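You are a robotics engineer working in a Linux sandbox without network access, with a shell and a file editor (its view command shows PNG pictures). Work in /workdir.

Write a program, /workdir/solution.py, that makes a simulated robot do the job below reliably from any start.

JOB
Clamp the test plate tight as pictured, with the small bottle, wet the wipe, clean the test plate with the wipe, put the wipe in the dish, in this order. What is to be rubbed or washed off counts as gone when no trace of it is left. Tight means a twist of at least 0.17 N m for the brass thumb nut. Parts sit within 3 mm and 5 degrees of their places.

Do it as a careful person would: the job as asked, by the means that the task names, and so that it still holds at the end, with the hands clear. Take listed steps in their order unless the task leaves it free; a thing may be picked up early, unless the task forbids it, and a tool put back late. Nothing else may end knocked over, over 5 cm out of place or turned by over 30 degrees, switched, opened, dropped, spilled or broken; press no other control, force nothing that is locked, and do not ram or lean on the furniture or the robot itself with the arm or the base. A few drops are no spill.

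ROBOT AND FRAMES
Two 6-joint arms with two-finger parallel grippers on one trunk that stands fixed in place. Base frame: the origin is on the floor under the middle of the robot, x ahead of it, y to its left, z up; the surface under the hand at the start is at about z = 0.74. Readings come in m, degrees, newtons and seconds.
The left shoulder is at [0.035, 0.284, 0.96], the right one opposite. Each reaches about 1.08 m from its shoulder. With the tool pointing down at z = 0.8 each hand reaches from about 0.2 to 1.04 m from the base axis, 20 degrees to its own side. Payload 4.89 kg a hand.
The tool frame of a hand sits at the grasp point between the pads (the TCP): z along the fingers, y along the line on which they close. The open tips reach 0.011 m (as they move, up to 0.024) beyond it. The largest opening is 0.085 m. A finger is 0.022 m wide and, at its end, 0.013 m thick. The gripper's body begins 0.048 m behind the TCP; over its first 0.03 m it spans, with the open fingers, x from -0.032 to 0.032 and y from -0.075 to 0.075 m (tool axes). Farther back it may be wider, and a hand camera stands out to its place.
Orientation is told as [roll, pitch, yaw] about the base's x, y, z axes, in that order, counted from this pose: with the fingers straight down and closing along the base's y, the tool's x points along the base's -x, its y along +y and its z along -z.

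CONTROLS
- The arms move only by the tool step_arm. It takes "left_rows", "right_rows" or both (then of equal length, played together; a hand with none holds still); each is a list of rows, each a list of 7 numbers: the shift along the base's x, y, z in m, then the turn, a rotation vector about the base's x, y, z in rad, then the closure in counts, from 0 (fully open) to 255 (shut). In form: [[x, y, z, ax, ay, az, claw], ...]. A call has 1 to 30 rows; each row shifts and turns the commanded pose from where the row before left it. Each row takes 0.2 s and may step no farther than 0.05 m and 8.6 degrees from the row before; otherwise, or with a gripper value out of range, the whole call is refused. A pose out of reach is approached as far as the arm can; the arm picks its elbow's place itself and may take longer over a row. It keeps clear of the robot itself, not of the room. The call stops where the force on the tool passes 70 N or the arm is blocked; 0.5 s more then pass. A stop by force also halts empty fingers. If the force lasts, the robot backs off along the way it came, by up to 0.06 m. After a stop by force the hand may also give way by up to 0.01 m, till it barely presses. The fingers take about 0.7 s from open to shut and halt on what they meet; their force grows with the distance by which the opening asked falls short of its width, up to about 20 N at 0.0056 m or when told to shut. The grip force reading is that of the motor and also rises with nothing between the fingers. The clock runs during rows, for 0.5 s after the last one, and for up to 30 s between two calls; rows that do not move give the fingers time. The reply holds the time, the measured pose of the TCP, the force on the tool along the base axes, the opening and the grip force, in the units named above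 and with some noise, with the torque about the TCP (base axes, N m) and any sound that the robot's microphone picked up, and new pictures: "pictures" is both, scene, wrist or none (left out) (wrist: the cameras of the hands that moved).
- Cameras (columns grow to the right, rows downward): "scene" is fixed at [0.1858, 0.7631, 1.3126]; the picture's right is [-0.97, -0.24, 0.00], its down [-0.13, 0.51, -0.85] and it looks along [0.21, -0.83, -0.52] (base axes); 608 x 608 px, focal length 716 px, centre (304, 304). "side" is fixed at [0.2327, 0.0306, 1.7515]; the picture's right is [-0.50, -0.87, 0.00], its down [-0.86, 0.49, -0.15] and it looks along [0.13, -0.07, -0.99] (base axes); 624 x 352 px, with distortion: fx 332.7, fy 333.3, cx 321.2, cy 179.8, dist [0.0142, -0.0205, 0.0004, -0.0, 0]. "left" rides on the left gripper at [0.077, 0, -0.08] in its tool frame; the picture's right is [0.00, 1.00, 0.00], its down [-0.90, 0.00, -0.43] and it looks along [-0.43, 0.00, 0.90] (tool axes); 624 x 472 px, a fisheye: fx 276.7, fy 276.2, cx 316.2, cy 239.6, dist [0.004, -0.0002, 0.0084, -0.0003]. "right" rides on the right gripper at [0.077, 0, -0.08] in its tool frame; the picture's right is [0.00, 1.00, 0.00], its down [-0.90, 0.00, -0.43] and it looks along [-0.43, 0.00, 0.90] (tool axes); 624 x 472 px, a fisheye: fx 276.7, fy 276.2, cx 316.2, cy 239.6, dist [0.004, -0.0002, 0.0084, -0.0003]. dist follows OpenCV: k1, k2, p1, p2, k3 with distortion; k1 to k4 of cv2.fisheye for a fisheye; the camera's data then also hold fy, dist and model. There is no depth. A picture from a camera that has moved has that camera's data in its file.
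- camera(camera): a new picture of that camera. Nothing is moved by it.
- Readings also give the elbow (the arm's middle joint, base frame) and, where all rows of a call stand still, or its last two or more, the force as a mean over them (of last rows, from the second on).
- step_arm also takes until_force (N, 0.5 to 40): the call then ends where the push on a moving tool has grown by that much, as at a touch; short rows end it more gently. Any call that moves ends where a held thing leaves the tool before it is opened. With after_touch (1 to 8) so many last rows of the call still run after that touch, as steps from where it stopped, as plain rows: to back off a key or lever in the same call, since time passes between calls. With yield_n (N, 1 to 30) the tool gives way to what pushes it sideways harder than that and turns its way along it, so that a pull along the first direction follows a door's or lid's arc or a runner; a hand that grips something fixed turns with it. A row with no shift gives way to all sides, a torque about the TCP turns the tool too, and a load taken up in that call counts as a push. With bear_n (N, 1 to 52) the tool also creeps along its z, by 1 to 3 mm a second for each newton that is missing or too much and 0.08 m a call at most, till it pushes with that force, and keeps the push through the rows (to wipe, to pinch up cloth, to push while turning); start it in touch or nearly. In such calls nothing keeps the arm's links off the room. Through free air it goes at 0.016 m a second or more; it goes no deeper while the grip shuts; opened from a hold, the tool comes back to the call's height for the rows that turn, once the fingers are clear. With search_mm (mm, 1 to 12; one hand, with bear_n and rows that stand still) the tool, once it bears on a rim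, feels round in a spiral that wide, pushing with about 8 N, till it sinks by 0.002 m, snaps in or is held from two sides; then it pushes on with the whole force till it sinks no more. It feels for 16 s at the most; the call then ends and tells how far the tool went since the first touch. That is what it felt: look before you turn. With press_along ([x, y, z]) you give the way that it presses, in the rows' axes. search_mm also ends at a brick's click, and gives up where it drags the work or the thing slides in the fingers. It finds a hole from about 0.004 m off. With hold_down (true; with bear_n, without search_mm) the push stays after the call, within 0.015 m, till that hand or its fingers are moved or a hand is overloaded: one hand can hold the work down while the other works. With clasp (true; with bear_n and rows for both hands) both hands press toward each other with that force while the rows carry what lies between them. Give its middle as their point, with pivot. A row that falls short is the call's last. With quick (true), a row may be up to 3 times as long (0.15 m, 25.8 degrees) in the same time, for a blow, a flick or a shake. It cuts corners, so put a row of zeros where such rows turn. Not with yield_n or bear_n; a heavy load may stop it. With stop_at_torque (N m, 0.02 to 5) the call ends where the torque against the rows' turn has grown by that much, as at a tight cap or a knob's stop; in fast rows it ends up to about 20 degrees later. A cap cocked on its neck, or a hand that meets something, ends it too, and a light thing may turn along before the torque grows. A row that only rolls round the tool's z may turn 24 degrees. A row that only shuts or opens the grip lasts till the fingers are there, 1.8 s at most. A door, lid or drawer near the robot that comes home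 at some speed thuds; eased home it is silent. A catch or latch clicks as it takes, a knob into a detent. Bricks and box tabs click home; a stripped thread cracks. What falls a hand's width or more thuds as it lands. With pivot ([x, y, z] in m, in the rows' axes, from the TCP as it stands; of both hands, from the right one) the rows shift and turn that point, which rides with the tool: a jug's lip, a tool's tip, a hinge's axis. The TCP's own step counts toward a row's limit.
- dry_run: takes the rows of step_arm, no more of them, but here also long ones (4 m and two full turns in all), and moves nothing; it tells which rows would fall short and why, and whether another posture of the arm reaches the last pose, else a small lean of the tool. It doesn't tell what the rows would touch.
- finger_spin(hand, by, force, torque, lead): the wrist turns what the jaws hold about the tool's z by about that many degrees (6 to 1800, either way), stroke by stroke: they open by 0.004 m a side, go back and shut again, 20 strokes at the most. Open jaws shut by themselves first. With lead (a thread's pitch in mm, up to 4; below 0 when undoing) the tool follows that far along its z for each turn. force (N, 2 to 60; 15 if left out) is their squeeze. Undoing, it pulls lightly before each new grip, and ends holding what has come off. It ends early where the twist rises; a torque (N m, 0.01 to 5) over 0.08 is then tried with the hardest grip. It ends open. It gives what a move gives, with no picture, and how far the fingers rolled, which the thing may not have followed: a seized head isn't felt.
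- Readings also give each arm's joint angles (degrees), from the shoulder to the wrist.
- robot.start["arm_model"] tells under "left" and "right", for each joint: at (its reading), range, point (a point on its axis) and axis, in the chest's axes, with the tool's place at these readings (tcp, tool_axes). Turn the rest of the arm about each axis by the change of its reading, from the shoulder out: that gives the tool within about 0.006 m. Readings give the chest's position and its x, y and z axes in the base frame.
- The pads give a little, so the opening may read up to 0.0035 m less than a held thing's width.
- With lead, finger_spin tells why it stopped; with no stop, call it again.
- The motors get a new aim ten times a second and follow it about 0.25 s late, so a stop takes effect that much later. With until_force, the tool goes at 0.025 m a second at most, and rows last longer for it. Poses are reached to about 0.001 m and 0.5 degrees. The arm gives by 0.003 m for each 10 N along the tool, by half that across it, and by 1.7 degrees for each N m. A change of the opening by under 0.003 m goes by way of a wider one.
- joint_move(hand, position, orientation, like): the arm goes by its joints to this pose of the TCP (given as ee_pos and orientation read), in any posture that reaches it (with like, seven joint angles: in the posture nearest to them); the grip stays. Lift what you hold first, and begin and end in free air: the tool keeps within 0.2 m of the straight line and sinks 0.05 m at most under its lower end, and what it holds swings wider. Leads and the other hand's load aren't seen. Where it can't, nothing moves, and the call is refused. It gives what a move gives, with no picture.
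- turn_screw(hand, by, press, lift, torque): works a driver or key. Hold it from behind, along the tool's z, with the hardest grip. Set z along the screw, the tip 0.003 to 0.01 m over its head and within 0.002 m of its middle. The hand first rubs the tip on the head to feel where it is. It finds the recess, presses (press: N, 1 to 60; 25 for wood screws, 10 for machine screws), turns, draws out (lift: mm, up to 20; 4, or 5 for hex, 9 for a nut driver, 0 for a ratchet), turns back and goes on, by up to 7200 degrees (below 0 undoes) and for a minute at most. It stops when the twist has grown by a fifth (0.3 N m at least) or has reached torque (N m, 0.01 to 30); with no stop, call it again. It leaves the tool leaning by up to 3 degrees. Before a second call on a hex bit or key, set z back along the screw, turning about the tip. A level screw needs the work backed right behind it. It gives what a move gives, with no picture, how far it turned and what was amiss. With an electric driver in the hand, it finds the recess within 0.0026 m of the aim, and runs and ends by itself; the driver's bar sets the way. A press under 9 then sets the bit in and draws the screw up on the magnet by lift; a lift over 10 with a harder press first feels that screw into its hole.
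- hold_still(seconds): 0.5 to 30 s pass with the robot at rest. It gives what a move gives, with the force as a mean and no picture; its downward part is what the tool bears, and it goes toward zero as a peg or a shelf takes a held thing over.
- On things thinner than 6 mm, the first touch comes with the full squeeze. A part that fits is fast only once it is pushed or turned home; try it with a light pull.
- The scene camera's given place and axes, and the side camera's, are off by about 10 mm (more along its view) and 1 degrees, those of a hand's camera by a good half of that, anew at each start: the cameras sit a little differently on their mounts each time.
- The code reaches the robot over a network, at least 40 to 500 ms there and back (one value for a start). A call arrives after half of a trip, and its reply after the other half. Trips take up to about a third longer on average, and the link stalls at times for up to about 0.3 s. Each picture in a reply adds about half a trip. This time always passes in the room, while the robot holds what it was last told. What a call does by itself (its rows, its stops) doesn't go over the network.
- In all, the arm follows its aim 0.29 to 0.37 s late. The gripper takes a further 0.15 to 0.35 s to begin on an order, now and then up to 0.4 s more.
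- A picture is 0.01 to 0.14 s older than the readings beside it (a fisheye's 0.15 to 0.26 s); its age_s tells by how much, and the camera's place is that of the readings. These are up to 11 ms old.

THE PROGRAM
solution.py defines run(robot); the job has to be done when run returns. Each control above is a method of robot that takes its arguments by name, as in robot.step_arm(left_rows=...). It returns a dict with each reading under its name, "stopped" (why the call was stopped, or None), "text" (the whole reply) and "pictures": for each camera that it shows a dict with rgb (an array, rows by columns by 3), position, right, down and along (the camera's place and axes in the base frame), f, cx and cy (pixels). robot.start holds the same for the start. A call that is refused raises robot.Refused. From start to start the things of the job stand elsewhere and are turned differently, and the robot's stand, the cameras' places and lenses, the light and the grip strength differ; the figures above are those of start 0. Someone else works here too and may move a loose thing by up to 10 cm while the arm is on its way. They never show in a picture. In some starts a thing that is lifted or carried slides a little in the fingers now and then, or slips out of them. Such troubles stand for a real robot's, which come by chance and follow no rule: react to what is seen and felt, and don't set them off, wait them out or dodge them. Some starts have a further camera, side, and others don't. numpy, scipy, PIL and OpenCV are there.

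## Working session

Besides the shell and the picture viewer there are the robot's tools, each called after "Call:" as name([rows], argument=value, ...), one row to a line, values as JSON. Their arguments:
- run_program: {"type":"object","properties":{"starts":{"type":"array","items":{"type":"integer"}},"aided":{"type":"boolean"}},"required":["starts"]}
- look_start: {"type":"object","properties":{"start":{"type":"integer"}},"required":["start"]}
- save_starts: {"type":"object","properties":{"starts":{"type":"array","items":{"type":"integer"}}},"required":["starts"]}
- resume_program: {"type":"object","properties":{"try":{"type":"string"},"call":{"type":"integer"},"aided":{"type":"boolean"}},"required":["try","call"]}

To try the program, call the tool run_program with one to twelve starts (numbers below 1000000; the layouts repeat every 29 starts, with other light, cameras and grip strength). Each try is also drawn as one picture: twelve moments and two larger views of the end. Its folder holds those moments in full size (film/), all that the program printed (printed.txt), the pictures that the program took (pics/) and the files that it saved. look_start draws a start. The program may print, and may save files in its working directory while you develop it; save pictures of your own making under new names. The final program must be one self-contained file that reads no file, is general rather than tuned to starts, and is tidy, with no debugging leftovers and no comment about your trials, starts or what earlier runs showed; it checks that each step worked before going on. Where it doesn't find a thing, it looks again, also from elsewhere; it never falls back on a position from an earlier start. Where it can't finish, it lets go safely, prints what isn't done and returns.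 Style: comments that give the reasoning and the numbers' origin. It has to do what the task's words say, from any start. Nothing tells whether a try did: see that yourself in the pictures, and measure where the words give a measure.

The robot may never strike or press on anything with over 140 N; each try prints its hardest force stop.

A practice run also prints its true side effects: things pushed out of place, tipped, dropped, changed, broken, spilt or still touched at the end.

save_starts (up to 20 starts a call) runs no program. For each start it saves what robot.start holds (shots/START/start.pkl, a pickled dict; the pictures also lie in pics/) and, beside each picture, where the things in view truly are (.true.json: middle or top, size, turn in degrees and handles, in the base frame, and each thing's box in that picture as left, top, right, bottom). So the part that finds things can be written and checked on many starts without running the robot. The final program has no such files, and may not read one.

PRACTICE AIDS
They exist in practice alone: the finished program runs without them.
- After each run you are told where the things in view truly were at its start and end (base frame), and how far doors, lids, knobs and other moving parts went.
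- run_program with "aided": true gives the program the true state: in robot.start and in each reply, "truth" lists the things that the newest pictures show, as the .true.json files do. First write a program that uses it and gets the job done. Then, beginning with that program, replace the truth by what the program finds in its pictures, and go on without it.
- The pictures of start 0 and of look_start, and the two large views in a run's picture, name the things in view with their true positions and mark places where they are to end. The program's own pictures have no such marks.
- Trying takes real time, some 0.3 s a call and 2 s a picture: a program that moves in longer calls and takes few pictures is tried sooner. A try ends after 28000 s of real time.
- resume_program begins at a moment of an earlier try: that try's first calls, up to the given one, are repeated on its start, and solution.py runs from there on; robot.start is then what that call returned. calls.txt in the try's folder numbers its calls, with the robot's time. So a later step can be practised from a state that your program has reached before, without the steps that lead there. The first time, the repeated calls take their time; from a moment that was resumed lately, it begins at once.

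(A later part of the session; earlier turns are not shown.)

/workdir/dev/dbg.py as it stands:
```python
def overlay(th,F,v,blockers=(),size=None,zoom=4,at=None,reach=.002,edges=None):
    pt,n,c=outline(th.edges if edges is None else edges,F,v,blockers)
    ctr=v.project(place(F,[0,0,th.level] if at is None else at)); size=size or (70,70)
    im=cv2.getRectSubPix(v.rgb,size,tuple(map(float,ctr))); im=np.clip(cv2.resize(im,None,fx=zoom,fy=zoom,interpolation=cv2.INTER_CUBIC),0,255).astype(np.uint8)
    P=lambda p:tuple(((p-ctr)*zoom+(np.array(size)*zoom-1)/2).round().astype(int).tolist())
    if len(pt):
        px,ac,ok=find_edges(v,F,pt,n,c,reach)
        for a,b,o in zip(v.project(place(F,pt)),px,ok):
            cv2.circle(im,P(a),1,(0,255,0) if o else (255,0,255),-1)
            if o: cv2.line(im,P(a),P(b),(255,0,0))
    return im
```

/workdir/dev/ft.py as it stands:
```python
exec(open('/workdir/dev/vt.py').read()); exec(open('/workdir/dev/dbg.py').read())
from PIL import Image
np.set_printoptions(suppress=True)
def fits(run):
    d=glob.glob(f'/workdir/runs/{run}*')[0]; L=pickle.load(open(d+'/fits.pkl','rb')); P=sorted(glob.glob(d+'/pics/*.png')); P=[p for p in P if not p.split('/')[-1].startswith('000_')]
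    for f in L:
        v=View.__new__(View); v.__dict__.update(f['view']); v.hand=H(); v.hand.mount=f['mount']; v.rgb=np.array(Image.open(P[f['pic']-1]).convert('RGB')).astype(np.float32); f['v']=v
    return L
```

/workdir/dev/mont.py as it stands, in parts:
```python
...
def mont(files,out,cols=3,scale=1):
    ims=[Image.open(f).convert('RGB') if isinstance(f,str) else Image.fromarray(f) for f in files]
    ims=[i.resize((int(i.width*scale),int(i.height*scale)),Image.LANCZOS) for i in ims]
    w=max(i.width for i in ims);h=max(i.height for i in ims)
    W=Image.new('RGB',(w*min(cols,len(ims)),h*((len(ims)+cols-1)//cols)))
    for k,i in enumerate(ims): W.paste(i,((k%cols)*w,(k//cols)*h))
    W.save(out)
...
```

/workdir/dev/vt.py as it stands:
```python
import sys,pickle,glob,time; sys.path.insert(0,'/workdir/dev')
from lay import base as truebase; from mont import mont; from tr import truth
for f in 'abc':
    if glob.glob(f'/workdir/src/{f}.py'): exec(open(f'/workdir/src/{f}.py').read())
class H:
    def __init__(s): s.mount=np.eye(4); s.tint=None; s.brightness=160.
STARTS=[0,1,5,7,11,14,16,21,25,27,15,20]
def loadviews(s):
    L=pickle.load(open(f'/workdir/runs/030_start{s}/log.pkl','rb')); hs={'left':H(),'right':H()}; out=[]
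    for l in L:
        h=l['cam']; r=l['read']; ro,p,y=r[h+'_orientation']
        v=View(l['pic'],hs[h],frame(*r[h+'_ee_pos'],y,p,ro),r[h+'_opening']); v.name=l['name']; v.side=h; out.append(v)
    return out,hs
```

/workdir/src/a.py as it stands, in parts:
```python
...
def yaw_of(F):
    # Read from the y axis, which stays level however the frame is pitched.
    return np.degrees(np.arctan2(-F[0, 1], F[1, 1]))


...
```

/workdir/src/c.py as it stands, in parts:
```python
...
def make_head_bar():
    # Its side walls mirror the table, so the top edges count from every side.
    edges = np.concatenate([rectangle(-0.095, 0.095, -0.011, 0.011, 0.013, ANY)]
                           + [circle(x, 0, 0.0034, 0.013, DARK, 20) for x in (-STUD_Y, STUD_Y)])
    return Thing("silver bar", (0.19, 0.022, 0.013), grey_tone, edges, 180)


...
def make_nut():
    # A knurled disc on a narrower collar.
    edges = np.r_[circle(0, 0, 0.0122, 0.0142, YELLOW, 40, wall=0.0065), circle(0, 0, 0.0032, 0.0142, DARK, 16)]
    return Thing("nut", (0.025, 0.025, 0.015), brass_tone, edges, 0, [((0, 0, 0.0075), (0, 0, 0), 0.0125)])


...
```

Call:
run_program(starts=[1,3,14,27], aided=true)

```text
start 1: the program ran to its end; ended at 344 s after 86 calls; force stops 0; side effects: none; picture: runs/032_start1/film.png
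truly, at the start (base frame, m): test plate middle [0.402, 0.211, 0.749], turned -93.0 degrees; head clamp bar middle [0.563, 0.244, 0.746], turned 109.0 degrees; tail clamp bar middle [0.699, 0.198, 0.747], turned -91.0 degrees; brass thumb nut middle [0.695, -0.011, 0.747], turned 131.0 degrees; brass thumb nut middle [0.471, -0.256, 0.747], turned -116.0 degrees; small bottle middle [0.545, -0.263, 0.813], turned 15.0 degrees; wipe middle [0.402, -0.26, 0.743]; waste top [0.655, -0.15, 0.744], turned -90.0 degrees; small bottle flip lid middle [0.537, -0.233, 0.902], turned to 130.0 degrees (shut 0.0, open 140.0); small bottle cap middle [0.545, -0.263, 0.88], turned 15.0 degrees; dish middle [0.655, -0.15, 0.751], turned -90.0 degrees; leaflet middle [0.837, -0.074, 0.873], turned -88.0 degrees; keeper cap middle [0.502, 0.59, 0.874], turned -90.0 degrees; scrap tray middle [0.502, 0.455, 0.757], turned -90.0 degrees; leaflet middle [0.791, 0.695, 0.873], turned -90.0 degrees; gum pipe middle [0.502, 0.695, 0.853], turned -90.0 degrees
truly, at the end (base frame, m): test plate middle [0.453, -0.05, 0.765], turned -90.0 degrees; head clamp bar middle [0.506, -0.05, 0.763], turned 90.0 degrees; tail clamp bar middle [0.699, 0.198, 0.747], turned -91.0 degrees; brass thumb nut middle [0.506, 0.01, 0.777], turned 124.0 degrees; brass thumb nut middle [0.471, -0.256, 0.747], turned -116.0 degrees; small bottle middle [0.545, -0.263, 0.813], turned 15.0 degrees; wipe middle [0.402, -0.26, 0.743]; waste top [0.655, -0.15, 0.744], turned -90.0 degrees; dish middle [0.655, -0.15, 0.751], turned -90.0 degrees; small bottle flip lid middle [0.537, -0.233, 0.902], turned to 130.0 degrees (shut 0.0, open 140.0); small bottle cap middle [0.545, -0.263, 0.88], turned 15.0 degrees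; leaflet middle [0.837, -0.074, 0.873], turned -88.0 degrees
truly, parts that move: small bottle flip lid turns from 0 (shut) to 140 (open) degrees: 130 at the start, 130 to 130 on the way, 130 at the end
Traceback (most recent call last):
  File "solution.py", line 1281, in run
    try: _run(spy)
         ~~~~^^^^^
  File "solution.py", line 1244, in run
    step()
    ~~~~^^
  File "solution.py", line 1242, in <lambda>
    for step in (job.mount_plate, job.mount_head_bar, lambda: job.fasten(STUD_Y), lambda: job.fasten(-STUD_Y), job.mount_tail_bar):
                                                                                          ~~~~~~~~~~^^^^^^^^^
  File "solution.py", line 1205, in fasten
    grip, opening, leg, _ = self.plan(nut, grips, 0.025, lambda grip: self.spins(stud))
                            ~~~~~~~~~^^^^^^^^^^^^^^^^^^^^^^^^^^^^^^^^^^^^^^^^^^^^^^^^^^
  File "solution.py", line 1056, in plan
    self.shift_bottle([leg[0][:2] for leg in legs])
    ^^^^^^^^^^^^^^^^^
AttributeError: 'Job' object has no attribute 'shift_bottle'

start 3: the program ran to its end; ended at 168 s after 71 calls; force stops 0; side effects: pc nut1 is still touched; picture: runs/032_start3/film.png
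truly, at the start (base frame, m): test plate middle [0.346, 0.209, 0.749], turned -89.0 degrees; head clamp bar middle [0.461, 0.255, 0.746], turned -92.0 degrees; tail clamp bar middle [0.523, 0.138, 0.747], turned -85.0 degrees; brass thumb nut middle [0.391, -0.246, 0.747], turned -42.0 degrees; brass thumb nut middle [0.582, 0.122, 0.747], turned -120.0 degrees; small bottle middle [0.524, -0.283, 0.813], turned -145.0 degrees; wipe middle [0.302, -0.26, 0.743]; waste top [0.559, -0.142, 0.744], turned -110.0 degrees; small bottle flip lid middle [0.542, -0.309, 0.902], turned to 130.0 degrees (shut 0.0, open 140.0); small bottle cap middle [0.524, -0.283, 0.88], turned -145.0 degrees; keeper cap middle [0.402, 0.59, 0.874], turned -90.0 degrees; scrap tray middle [0.402, 0.455, 0.757], turned -90.0 degrees; dish middle [0.559, -0.142, 0.751], turned -110.0 degrees; leaflet middle [0.751, 0.035, 0.873], turned -91.0 degrees; leaflet middle [0.691, 0.695, 0.873], turned -90.0 degrees; gum pipe middle [0.402, 0.695, 0.853], turned -90.0 degrees
truly, at the end (base frame, m): test plate middle [0.353, -0.05, 0.765], turned -90.0 degrees; head clamp bar middle [0.405, -0.05, 0.763], turned -90.0 degrees; tail clamp bar middle [0.523, 0.138, 0.747], turned -85.0 degrees; brass thumb nut middle [0.391, -0.246, 0.747], turned -42.0 degrees; brass thumb nut middle [0.582, 0.124, 0.778], turned -120.0 degrees; small bottle middle [0.524, -0.283, 0.813], turned -145.0 degrees; wipe middle [0.302, -0.26, 0.743]; waste top [0.559, -0.142, 0.744], turned -110.0 degrees; leaflet middle [0.751, 0.035, 0.873], turned -91.0 degrees; dish middle [0.559, -0.142, 0.751], turned -110.0 degrees; scrap tray middle [0.402, 0.455, 0.757], turned -90.0 degrees; small bottle flip lid middle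 [0.542, -0.309, 0.902], turned to 130.0 degrees (shut 0.0, open 140.0); small bottle cap middle [0.524, -0.283, 0.88], turned -145.0 degrees
truly, parts that move: small bottle flip lid turns from 0 (shut) to 140 (open) degrees: 130 at the start, 130 to 130 on the way, 130 at the end
[71 168s] TROUBLE the nut is not in the fingers as it should be

start 14: the program ran to its end; ended at 18 s after 8 calls; force stops 0; side effects: none; picture: runs/032_start14/film.png
truly, at the start (base frame, m): test plate middle [0.744, 0.244, 0.749], turned -138.0 degrees; head clamp bar middle [0.858, 0.16, 0.746], turned -128.0 degrees; tail clamp bar middle [0.833, 0.054, 0.747], turned -134.0 degrees; brass thumb nut middle [0.793, -0.097, 0.747], turned 56.0 degrees; brass thumb nut middle [0.703, -0.088, 0.747], turned 37.0 degrees; small bottle middle [0.591, -0.315, 0.813], turned 123.0 degrees; wipe middle [0.383, -0.115, 0.743]; waste top [0.647, -0.205, 0.744], turned -126.0 degrees; small bottle flip lid middle [0.565, -0.332, 0.902], turned to 130.0 degrees (shut 0.0, open 140.0); small bottle cap middle [0.591, -0.315, 0.88], turned 123.0 degrees; dish middle [0.647, -0.205, 0.751], turned -126.0 degrees; leaflet middle [0.929, -0.201, 0.873], turned -130.0 degrees; keeper cap middle [1.055, 0.416, 0.874], turned -135.0 degrees; scrap tray middle [0.96, 0.32, 0.757], turned -135.0 degrees
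truly, at the end (base frame, m): test plate middle [0.744, 0.244, 0.749], turned -138.0 degrees; head clamp bar middle [0.858, 0.16, 0.746], turned -128.0 degrees; tail clamp bar middle [0.833, 0.054, 0.747], turned -134.0 degrees; brass thumb nut middle [0.793, -0.097, 0.747], turned 56.0 degrees; brass thumb nut middle [0.703, -0.088, 0.747], turned 37.0 degrees; small bottle middle [0.591, -0.315, 0.813], turned 123.0 degrees; wipe middle [0.383, -0.115, 0.743]; waste top [0.647, -0.205, 0.744], turned -126.0 degrees; small bottle flip lid middle [0.565, -0.332, 0.902], turned to 130.0 degrees (shut 0.0, open 140.0); small bottle cap middle [0.591, -0.315, 0.88], turned 123.0 degrees
truly, parts that move: small bottle flip lid turns from 0 (shut) to 140 (open) degrees: 130 at the start, 130 to 130 on the way, 130 at the end
Traceback (most recent call last):
  File "solution.py", line 1281, in run
    try: _run(spy)
         ~~~~^^^^^
  File "solution.py", line 1241, in run
    job.get_acquainted()
    ~~~~~~~~~~~~~~~~~~^^
  File "solution.py", line 1005, in get_acquainted
    own = self.survey(hand)
  File "solution.py", line 924, in survey
    self.calibrate(views, 0.025)
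    ~~~~~~~~~~~~~~^^^^^^^^^^^^^^
  File "solution.py", line 936, in calibrate
    raise Trouble("the base's edges don't fit the pictures")
<run_path>.Trouble: the base's edges don't fit the pictures

start 27: the program ran to its end; ended at 169 s after 70 calls; force stops 0; side effects: pc nut0 is still touched; picture: runs/032_start27/film.png
truly, at the start (base frame, m): test plate middle [0.623, 0.221, 0.749], turned 98.0 degrees; head clamp bar middle [0.761, 0.265, 0.746], turned -93.0 degrees; tail clamp bar middle [0.834, 0.186, 0.747], turned -101.0 degrees; brass thumb nut middle [0.8, 0.006, 0.747], turned -165.0 degrees; brass thumb nut middle [0.645, -0.324, 0.747], turned 47.0 degrees; small bottle middle [0.771, -0.318, 0.813], turned 76.0 degrees; wipe middle [0.602, -0.26, 0.743]; waste top [0.812, -0.196, 0.744], turned -100.0 degrees; small bottle flip lid middle [0.741, -0.311, 0.902], turned to 130.0 degrees (shut 0.0, open 140.0); small bottle cap middle [0.771, -0.318, 0.88], turned 76.0 degrees; dish middle [0.812, -0.196, 0.751], turned -100.0 degrees; scrap tray middle [0.702, 0.455, 0.757], turned -90.0 degrees; keeper cap middle [0.702, 0.59, 0.874], turned -90.0 degrees
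truly, at the end (base frame, m): test plate middle [0.653, -0.05, 0.765], turned -90.0 degrees; head clamp bar middle [0.707, -0.051, 0.763], turned -90.0 degrees; tail clamp bar middle [0.834, 0.186, 0.747], turned -101.0 degrees; brass thumb nut middle [0.8, 0.004, 0.777], turned -165.0 degrees; brass thumb nut middle [0.645, -0.324, 0.747], turned 47.0 degrees; small bottle middle [0.771, -0.318, 0.813], turned 76.0 degrees; wipe middle [0.602, -0.26, 0.743]; waste top [0.812, -0.196, 0.744], turned -100.0 degrees; dish middle [0.812, -0.196, 0.751], turned -100.0 degrees; leaflet middle [1.027, 0.035, 0.873], turned -90.0 degrees; small bottle cap middle [0.771, -0.318, 0.88], turned 76.0 degrees; small bottle flip lid middle [0.741, -0.311, 0.902], turned to 130.0 degrees (shut 0.0, open 140.0)
truly, parts that move: small bottle flip lid turns from 0 (shut) to 140 (open) degrees: 130 at the start, 130 to 130 on the way, 130 at the end
[70 169s] TROUBLE the nut is not in the fingers as it should be
```

```bash
cd /workdir; grep -i "nut\|spin\|silver" runs/032_start1/dbg.txt | cut -c1-170; cat runs/032_start14/dbg.txt; cat > dev/t10.py <<'EOF'
exec(open('/workdir/dev/ft.py').read())
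ims=[]
for r in ('032_start1','032_start3','032_start27'):
    L=fits(r+'/'); nut=make_nut(); bar=make_head_bar()
    n=[f for f in L if f['edges'].shape==nut.edges.shape]; b=[f for f in L if f['edges'].shape==bar.edges.shape and f['by']=='measure_hold']
    for f in n[1:3]+n[-1:]: ims.append(overlay(nut,f['out'][0],f['v'],size=(90,90),zoom=3))
    f=b[-1]; ims.append(overlay(bar,f['out'][0],f['v'],size=(135,135),zoom=2,at=[-.07*np.sign(np.cos(np.radians(yaw_of(f['F'])-yaw_of(f['v'].hand_frame)))),0,.013]))
    ims.append(overlay(bar,f['out'][0],f['v'],size=(90,90),zoom=3,at=[.06*np.sign(np.cos(np.radians(yaw_of(f['F'])-yaw_of(f['v'].hand_frame)))),0,.013]))
mont(ims,'/workdir/pics/m.png',5,1)
EOF
python3 dev/t10.py
```

```text
[36 p18 75s] DBG find silver bar merit 0.76 [  0.562    0.2422   0.74   109.3338  -0.    ]
[36 p18 75s] DBG find nut merit 0.85 [ 0.6942 -0.0121  0.74   -0.1189 -0.    ]
[36 p18 75s] DBG find nut merit 0.73 [ 0.4697 -0.2565  0.74   -0.1189 -0.    ]
[53 p24 127s] DBG plan silver bar left pick [  0.562   0.242   0.77  109.334  -0.   ] put [ 0.505 -0.051  0.786 89.881 -0.   ] open 0.034
[55 p25 135s] DBG check silver bar q=0.98 moved [ 0.3 -0.4  0. ] -0.05
[56 p26 137s] DBG check silver bar q=0.97 moved [0.3 0.2 0. ] 0.02
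[60 p27 143s] DBG hold silver bar q=0.83 reach 0.003 [  1.1   1.3 -29.4] [ 0.02 -0.17] roll -0.02 op 0.0219 f 25.6
[61 p28 146s] DBG hold silver bar q=0.85 reach 0.003 [  0.2   1.2 -29.2] [-0.03 -0.08] roll -0.07 op 0.0219 f 25.5
[63 p28 151s] DBG thread silver bar try 0 touched True sunk 8.4 at [ 0.57 -0.65 12.05] yaw -0.01 F [-0.9, -0.2, -0.4]
[66 p29 156s] DBG check silver bar q=0.98 moved [-0.  -0.4  0. ] -0.09
[67 p29 156s] DBG plan nut left pick [  0.694  -0.012   0.77  -15.119  -0.   ] put [ 0.505  0.009  0.808 -0.119 -0.   ] open 0.037
[68 p30 163s] DBG check nut q=0.97 moved [0.1 0.2 0. ] 0.00
[69 p31 165s] DBG check nut q=0.65 moved [-0.   0.1  0. ] 0.00
[73 p32 171s] DBG hold nut q=0.52 reach 0.003 [ -0.2  -0.8 -29.1] [15.08  0.03] roll -0.10 op 0.025 f 25.4
[74 p33 174s] DBG hold nut q=0.58 reach 0.003 [ -0.9  -0.8 -29.1] [15.08  0.03] roll -0.10 op 0.025 f 26.0
[76 p33 178s] DBG thread nut try 0 touched True sunk 1.2 at [-0.17  0.39  6.2 ] yaw -0.18 F [-0.2, -0.7, -0.1]
[77 p33 220s] DBG spin None 720.0 5 [  0.5059   0.01     0.8033 179.699    0.1   ] 0.0
[78 p34 226s] DBG nut q=0.58 [-0.07  0.24  4.44]
[79 p34 269s] DBG spin None 720.0 5 [  0.5066   0.0101   0.8032 179.4984   0.3   ] 0.0
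[80 p35 275s] DBG nut q=0.58 [-0.06  0.31  2.36]
[81 p35 318s] DBG spin None 720.0 5 [  0.5062   0.01     0.801  179.9007  -0.4   ] 0.0
[82 p36 324s] DBG nut q=0.56 [-0.07  0.22  0.34]
[83 p36 339s] DBG spin the twist at the wrist rose to the torque asked for 38.0 2 [ 0.5056  0.0097  0.8025 15.9991  0.1   ] 0.1
[84 p37 341s] DBG nut q=0.57 [-0.07  0.15  0.6 ]
[8 p4 18s] DBG calibrate right q=0.07 base [  0.2776  -0.3476   0.74   -90.2633  -0.    ]
[8 p4 18s] DBG cpu 1Traceback (most recent call last):
  File "/workdir/dev/t10.py", line 4, in <module>
    L=fits(r+'/'); nut=make_nut(); bar=make_head_bar()
  File "<string>", line 5, in fits
NotADirectoryError: [Errno 20] Not a directory: '/workdir/runs/032_start1/dbg.txt/fits.pkl'
```

View /workdir/pics/m.png

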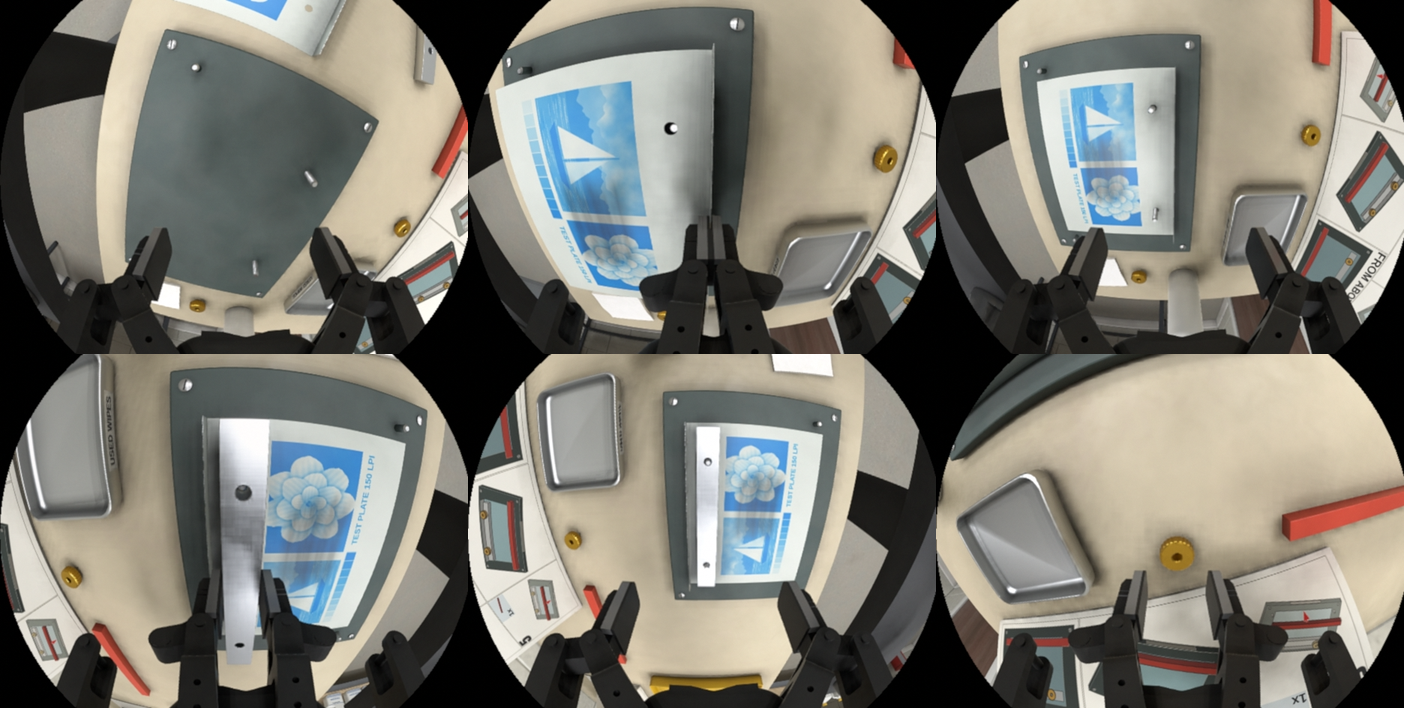

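```bash
cd /workdir; wc -l src/*.py; cat src/a.py src/b.py
```

```text
  141 src/a.py
  199 src/b.py
  221 src/c.py
  174 src/d.py
  286 src/e.py
  127 src/f.py
   99 src/g.py
 1247 total
"""Clamp the test plate, wet the wipe, clean the plate and put the wipe in the dish.

The clamp base is fixed to the table.  It is the frame for the whole job and the target on
which both hand cameras are calibrated.  Loose things are found by colour in top views made
from several pictures, and measured by fitting their edges to close pictures, also in the hand.
Lengths are in m and angles in degrees.  The sizes of things were measured on the parts; those
of the gripper come from its description.
"""
import itertools

import cv2
import numpy as np
from numpy.linalg import inv
from scipy import ndimage
from scipy.spatial.transform import Rotation

TABLE = 0.74


class Trouble(Exception):
    """A step went wrong; it may be tried again after a new look."""


# ---------------------------------------------------------------- frames

def frame(x=0.0, y=0.0, z=0.0, yaw=0.0, pitch=0.0, roll=0.0):
    """A frame as a 4 x 4 matrix.  Its first five numbers make a pose; hands never need to roll."""
    a, b, c = np.diag(np.radians([roll, pitch, yaw]))
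    return twist([x, y, z, *c]) @ twist([0, 0, 0, *b]) @ twist([0, 0, 0, *a])


def twist(v):
    """The frame of a shift v[:3] and a rotation vector v[3:] (rad)."""
    F = np.eye(4)
    F[:3, :3] = cv2.Rodrigues(np.array(v[3:], float))[0]
    F[:3, 3] = v[:3]
    return F


def step_between(A, B):
    """Shift and rotation vector, in the robot's axes, that lead from frame A to frame B."""
    return np.concatenate([B[:3, 3] - A[:3, 3], Rotation.from_matrix(B[:3, :3] @ A[:3, :3].T).as_rotvec()])


def stepped(A, step):
    B = twist(step)
    B[:3, :3] = B[:3, :3] @ A[:3, :3]
    B[:3, 3] += A[:3, 3]
    return B


def place(F, points):
    return np.asarray(points, float) @ F[:3, :3].T + F[:3, 3]


def local(F, points):
    return (np.asarray(points, float) - F[:3, 3]) @ F[:3, :3]


def yaw_of(F):
    # Read from the y axis, which stays level however the frame is pitched.
    return np.degrees(np.arctan2(-F[0, 1], F[1, 1]))


def pose_of(F):
    return np.array([*F[:3, 3], yaw_of(F), -np.degrees(np.arcsin(F[2, 0]))])


def raised(pose, by):
    return pose + np.array([0, 0, by, 0, 0])


def at_height(pose, z):
    return raised(pose, z - pose[2])


def subdivide(poses, shift, turn):
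    """The poses that follow the first one in steps of at most shift (m) and turn (degrees)."""
    out = []
    for a, b in itertools.pairwise(poses):
        count = int(np.ceil(max(np.linalg.norm((b - a)[:3]) / shift, np.linalg.norm((b - a)[3:]) / turn) - 1e-6))
        out += [a + (b - a) * (k + 1) / count for k in range(count)]
    return out


def wrap(angle, period=360.0):
    return (angle + period / 2) % period - period / 2


def apart(A, B):
    return np.hypot(*(A[:2, 3] - B[:2, 3]))


def ramp(x, low, high):
    return np.clip((x - low) / (high - low), 0, 1)


# ---------------------------------------------------------------- the gripper's shape

def claw_for(opening):
    """Closure count that gives this opening (measured on the gripper)."""
    return int(round(np.interp(opening, [0, 0.018, 0.035, 0.052, 0.085], [255, 200, 150, 100, 0])))


def tip_depth(opening):
    """How far the fingertips reach beyond the TCP; they swing forward as they shut."""
    return np.interp(opening, [0.025, 0.035, 0.052, 0.07, 0.085], [0.024, 0.0232, 0.0208, 0.0165, 0.011])


def gripper_balls(opening):
    """The gripper as balls (x, y, z, radius) in the hand frame.

    The hand frame sits at the TCP and is parallel to the robot's axes when the orientation
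    reads zero: z leads back to the wrist, the fingers close along y, the camera is at -x.
    """
    tip, pad = -tip_depth(opening), opening / 2
    balls = [(0, 0, 0.078, 0.032), (0, 0, 0.105, 0.04), (0, 0, 0.135, 0.04), (0, 0, 0.17, 0.042),
             (-0.084, 0, 0.094, 0.026), (-0.055, 0, 0.112, 0.016), (0.048, 0, 0.115, 0.02)]
    for side in (-1, 1):
        balls += [(x, side * (pad + 0.0065), tip + z, 0.0065)
                  for x in (-0.005, 0.005) for z in (0.005, 0.014, 0.023, 0.032, 0.041)]
        balls += [(x, side * (pad + y), tip + z, 0.011)
                  for x in (-0.007, 0.007) for y, z in ((0.011, 0.054), (0.023, 0.054))]
        balls += [(0, side * (0.046 + pad / 4), 0.062, 0.018), (0, side * 0.046, 0.085, 0.018),
                  (0, side * (0.018 + pad / 2), tip + 0.074, 0.018)]
    return np.array(balls)


def carried(F, balls):
    return np.c_[place(F, balls[:, :3]), balls[:, 3]]


def gap(balls, blocks):
    """The least distance between balls and blocks; a block is a frame, half sizes and a rounding."""
    return min(((np.linalg.norm(np.maximum(abs(local(F, balls[:, :3])) - half, 0), axis=1) - balls[:, 3]).min()
                - radius for F, half, radius in blocks), default=1.0)


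def swept(poses, balls):
    """The balls of a hand at many places on its way through the poses."""
    return np.concatenate([carried(frame(*pose), balls) for pose in [poses[0], *subdivide(poses, 0.015, 8)]])


# ---------------------------------------------------------------- pictures

class View:
    """A picture of a hand's fisheye camera."""

    def __init__(self, picture, hand, hand_frame, opening):
        self.rgb = picture["rgb"].astype(np.float32)
        self.hand, self.hand_frame, self.opening = hand, hand_frame, opening
        u, _, vt = np.linalg.svd(np.array([picture["right"], picture["down"], picture["along"]]).T)
        self.given = np.eye(4)
        self.given[:3, :3], self.given[:3, 3] = u @ vt, picture["position"]
        self.focal = np.array([picture["f"], picture["fy"]])
        self.centre = np.array([picture["cx"], picture["cy"]])
        self.dist = picture["dist"]
        self.table_colour = None

    @property
    def camera(self):
        return self.given @ self.hand.mount

    def project(self, points, camera=None):
        p = local(self.camera if camera is None else camera, points)
        r = np.hypot(p[..., 0], p[..., 1]) + 1e-12
        t = np.arctan2(r, p[..., 2])
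        t = t * np.polyval([*self.dist[::-1], 1], t * t)
        return p[..., :2] * (t / r)[..., None] * self.focal + self.centre

    def free_pixels(self, margin=0.003):
        """Mask of the pixels that are inside the lens circle and not hidden by the fingers."""
        rows, cols = self.rgb.shape[:2]
        mask = np.zeros((rows, cols), np.uint8)
        cv2.circle(mask, (cols // 2, rows // 2), int(0.48 * cols), 1, -1)
        mask[:4] = mask[-4:] = 0
        balls = gripper_balls(self.opening)
        balls = balls[balls[:, 2] < 0.09]
        centres = place(self.hand_frame, balls[:, :3])
        distance = np.linalg.norm(centres - self.camera[:3, 3], axis=1)
        for (u, v), r in zip(self.project(centres), (balls[:, 3] + margin) / distance * self.focal[0]):
            cv2.circle(mask, (int(u), int(v)), int(r + 1), 0, -1)
        return mask

    def sample(self, pixels, image=None):
        """Colours (or the values of another image) at an array of pixels."""
        grid = pixels.astype(np.float32).reshape(-1, pixels.shape[-2], 2)
        out = cv2.remap(self.rgb if image is None else image, grid, None, cv2.INTER_LINEAR)
        return out.reshape(pixels.shape[:-1] + out.shape[2:])

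    def colours(self, points):
        """Colours at world points, divided by the table's, and which of the points are seen."""
        pixels = self.project(points)
        return self.sample(pixels) / self.table_colour, self.sample(pixels, self.free_pixels()) > 0

    def balance(self, base):
        """Take the table's colour from the ground round the base, most of which is bare."""
        x, y = np.meshgrid(np.arange(-0.11, 0.26, 0.008), np.arange(-0.29, 0.42, 0.008))
        ground = np.stack([x, y, 0 * x], -1)[(abs(x) > 0.11) | (abs(y) > 0.145)]
        pixels = self.project(place(base, ground))
        rgb = self.sample(pixels)[self.sample(pixels, self.free_pixels()) > 0] + 1
        tint = rgb / rgb.mean(1, keepdims=True)
        if self.hand.tint is None:
            self.hand.tint = np.median(tint, 0)
        bare = np.abs(tint - self.hand.tint).max(1) < 0.04
        if bare.sum() > 40:
            self.hand.brightness = np.median(rgb[bare].mean(1))
        self.table_colour = (self.hand.tint * self.hand.brightness).astype(np.float32)


# ---------------------------------------------------------------- fitting edges

# Weights on the table-balanced (r, g, b) that are higher inside a thing than round it.
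DARK, RED, BLUE, YELLOW = (-1 / 3, -1 / 3, -1 / 3), (1, -1, 0), (-1, 0, 1), (0.5, 0.5, -1)
ANY = (0, 0, 0)  # for an edge whose background may be lighter or darker


def edge_points(xy, normal, z, colour, wall=0.0, fillet=0.0):
    """Rows of: point on a top edge, level outward normal, colour weights, wall, fillet.

    Where the camera sees the wall under an edge, the outline is the wall's foot.  A wall of
    nan means that the edge is used only where it is the outline itself.
    """
    return np.array([[*p, z, *n, 0, *colour, wall, fillet] for p, n in zip(xy, normal)])


def rectangle(x0, x1, y0, y1, z, colour, spacing=0.004, **more):
    xy, normal = [], []
    for a, b, n in (((x0, y0), (x1, y0), (0, -1)), ((x0, y1), (x1, y1), (0, 1)),
                    ((x0, y0), (x0, y1), (-1, 0)), ((x1, y0), (x1, y1), (1, 0))):
        length = np.hypot(b[0] - a[0], b[1] - a[1])
        count, corner = max(10, int(length / spacing)), min(0.2, 0.008 / length)
        xy += [np.add(a, t * np.subtract(b, a)) for t in np.linspace(corner, 1 - corner, count)]
        normal += [n] * count
    return edge_points(xy, normal, z, colour, **more)


def circle(x, y, radius, z, colour, count=32, **more):
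    turn = np.linspace(0, 2 * np.pi, count, endpoint=False)
    normal = np.stack([np.cos(turn), np.sin(turn)], 1)
    return edge_points(normal * radius + (x, y), normal, z, colour, **more)


def outline(edges, F, view, blockers):
    """The edge points that this view should show, moved onto the outline (in the frame F)."""
    eye = local(F, view.camera[:3, 3])
    point, normal, wall, fillet = edges[:, :3].copy(), edges[:, 3:6], edges[:, 9], edges[:, 10]
    facing = ((eye - point) * normal).sum(1)
    point[:, 2] -= np.where(facing > 0, np.nan_to_num(wall), 0)
    # On a rounded edge the outline lies where the ray grazes the rounding.
    graze = np.cross(point - eye, np.cross([0, 0, 1], normal))
    graze *= np.sign((graze * normal).sum(1, keepdims=True)) / np.linalg.norm(graze, axis=1, keepdims=True)
    point += fillet[:, None] * (graze - normal - [0, 0, 1])
    world = place(F, point)
    seen = view.sample(view.project(world), view.free_pixels()) > 0
    seen &= ~(np.isnan(wall) & (facing > -0.01)) & ~hidden(world, view.camera[:3, 3], blockers)
    return point[seen], normal[seen], edges[seen, 6:9]


def hidden(points, eye, blockers):
    """Which points lie behind one of the blocks."""
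    out = np.zeros(len(points), bool)
    rays = points - eye
    length = (rays ** 2).sum(1)
    for F, half, radius in blockers:
        start, size = local(F, eye), np.add(half, radius + 0.001)
        near = start @ start - (rays @ (F[:3, 3] - eye)) ** 2 / length < size @ size
        ray = rays[near] @ F[:3, :3] + 1e-12
        a, b = (-size - start) / ray, (size - start) / ray
        out[near] |= np.minimum(a, b).max(1) < np.minimum(np.maximum(a, b).min(1), 1)
    return out


def find_edges(view, F, point, normal, colour, reach):
    """Look across each edge point, up to reach to both sides, for the strongest colour step.

    Gives the pixels found, the pixel normals and which steps are clear enough to count.
    """
    pixel = view.project(place(F, point))
    along = view.project(place(F, point + 0.001 * np.cross([0, 0, 1], normal))) - pixel
    out = view.project(place(F, point + 0.001 * normal)) - pixel
    along /= np.linalg.norm(along, axis=1, keepdims=True)
    across = along[:, ::-1] * [1, -1]
    per_mm = (across * out).sum(1)
    across *= np.sign(per_mm)[:, None]
    window = np.clip(abs(per_mm) * reach * 1000, 1.5, 30)
    s = np.arange(-int(window.max()) - 5, int(window.max()) + 5.1, 0.5)
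    line = pixel[:, None] + across[:, None] * s[:, None]
    rgb = sum(view.sample(line + side * along[:, None]) for side in (-1, 0, 1)) / 3 / view.table_colour
    change, s = rgb[:, :-4] - rgb[:, 4:], s[2:-2]
    step = np.where(colour.any(1, keepdims=True), (change * colour[:, None]).sum(2), abs(change).mean(2))
    best = np.where(abs(s) <= window[:, None], step, -9).argmax(1)
    near = best[:, None] + np.arange(-4, 5)
    values = np.take_along_axis(step, near, 1)
    peak = values[:, 4]
    weight = np.clip(values - 0.5 * peak[:, None], 0, None) + 1e-9
    shift = (weight * s[near]).sum(1) / weight.sum(1)
    clear = (peak > 0.05) & (peak >= values[:, 2:7].max(1))
    return pixel + across * shift[:, None], across, clear


def fit(edges, F, views, spread, reach=0.006, blockers=()):
    """Move the frame F till the edges lie on those in the views.

    spread tells how far F may be off along and about its own axes (m, rad; zero holds it).
    Six more entries let the mount of the views' camera be fitted too.  Gives the new frame and
    the share of the visible edges that were found in place: of those that face x or of those
    that face y, whichever is less, as a bar shifted along itself still matches with its sides.
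    """
    spread = np.r_[spread, np.zeros(12 - len(spread))]
    free, x = np.flatnonzero(spread), np.zeros(12)

    def misses(x, found):
        at, mount = F @ twist(x[:6]), twist(x[6:])
        return np.concatenate([((view.project(place(at, point), view.camera @ mount) - pixel) * across).sum(1)
                               for view, point, pixel, across in found])

    shown = [(view, *outline(edges, F, view, blockers)) for view in views]
    shown = [item for item in shown if len(item[1])]
    mount_before = views[0].hand.mount
    for window in np.geomspace(reach, 0.0007, 5):
        views[0].hand.mount = mount_before @ twist(x[6:])
        steps = [find_edges(view, F @ twist(x[:6]), *rest, window) for view, *rest in shown]
        views[0].hand.mount = mount_before
        found = [(view, point[clear], pixel[clear], across[clear])
                 for (view, point, _, _), (pixel, across, clear) in zip(shown, steps)]
        if sum(len(item[1]) for item in found) < 12:
            return F, 0.0
        for _ in range(4):
            # Gauss-Newton with Cauchy weights, so that stray edges count for little.
            miss = misses(x, found)
            J = np.stack([(misses(x + 1e-5 * np.eye(12)[i], found) - miss) / 1e-5 for i in free], 1)
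            weight = 1 / (1 + (miss / max(0.4, 1.5 * np.median(abs(miss)))) ** 2)
            prior = 1 / spread[free] ** 2
            x[free] -= np.linalg.solve((J.T * weight) @ J + np.diag(prior), J.T @ (weight * miss) + prior * x[free])
    views[0].hand.mount = mount_before @ twist(x[6:])
    good = np.concatenate([clear for _, _, clear in steps])
    good[good] = abs(misses(x, found)) < 1.5
    facing = np.concatenate([normal[:, :2] for _, _, normal, _ in shown]) ** 2
    return F @ twist(x[:6]), (good @ facing / (facing.sum(0) + 1)).min()
```

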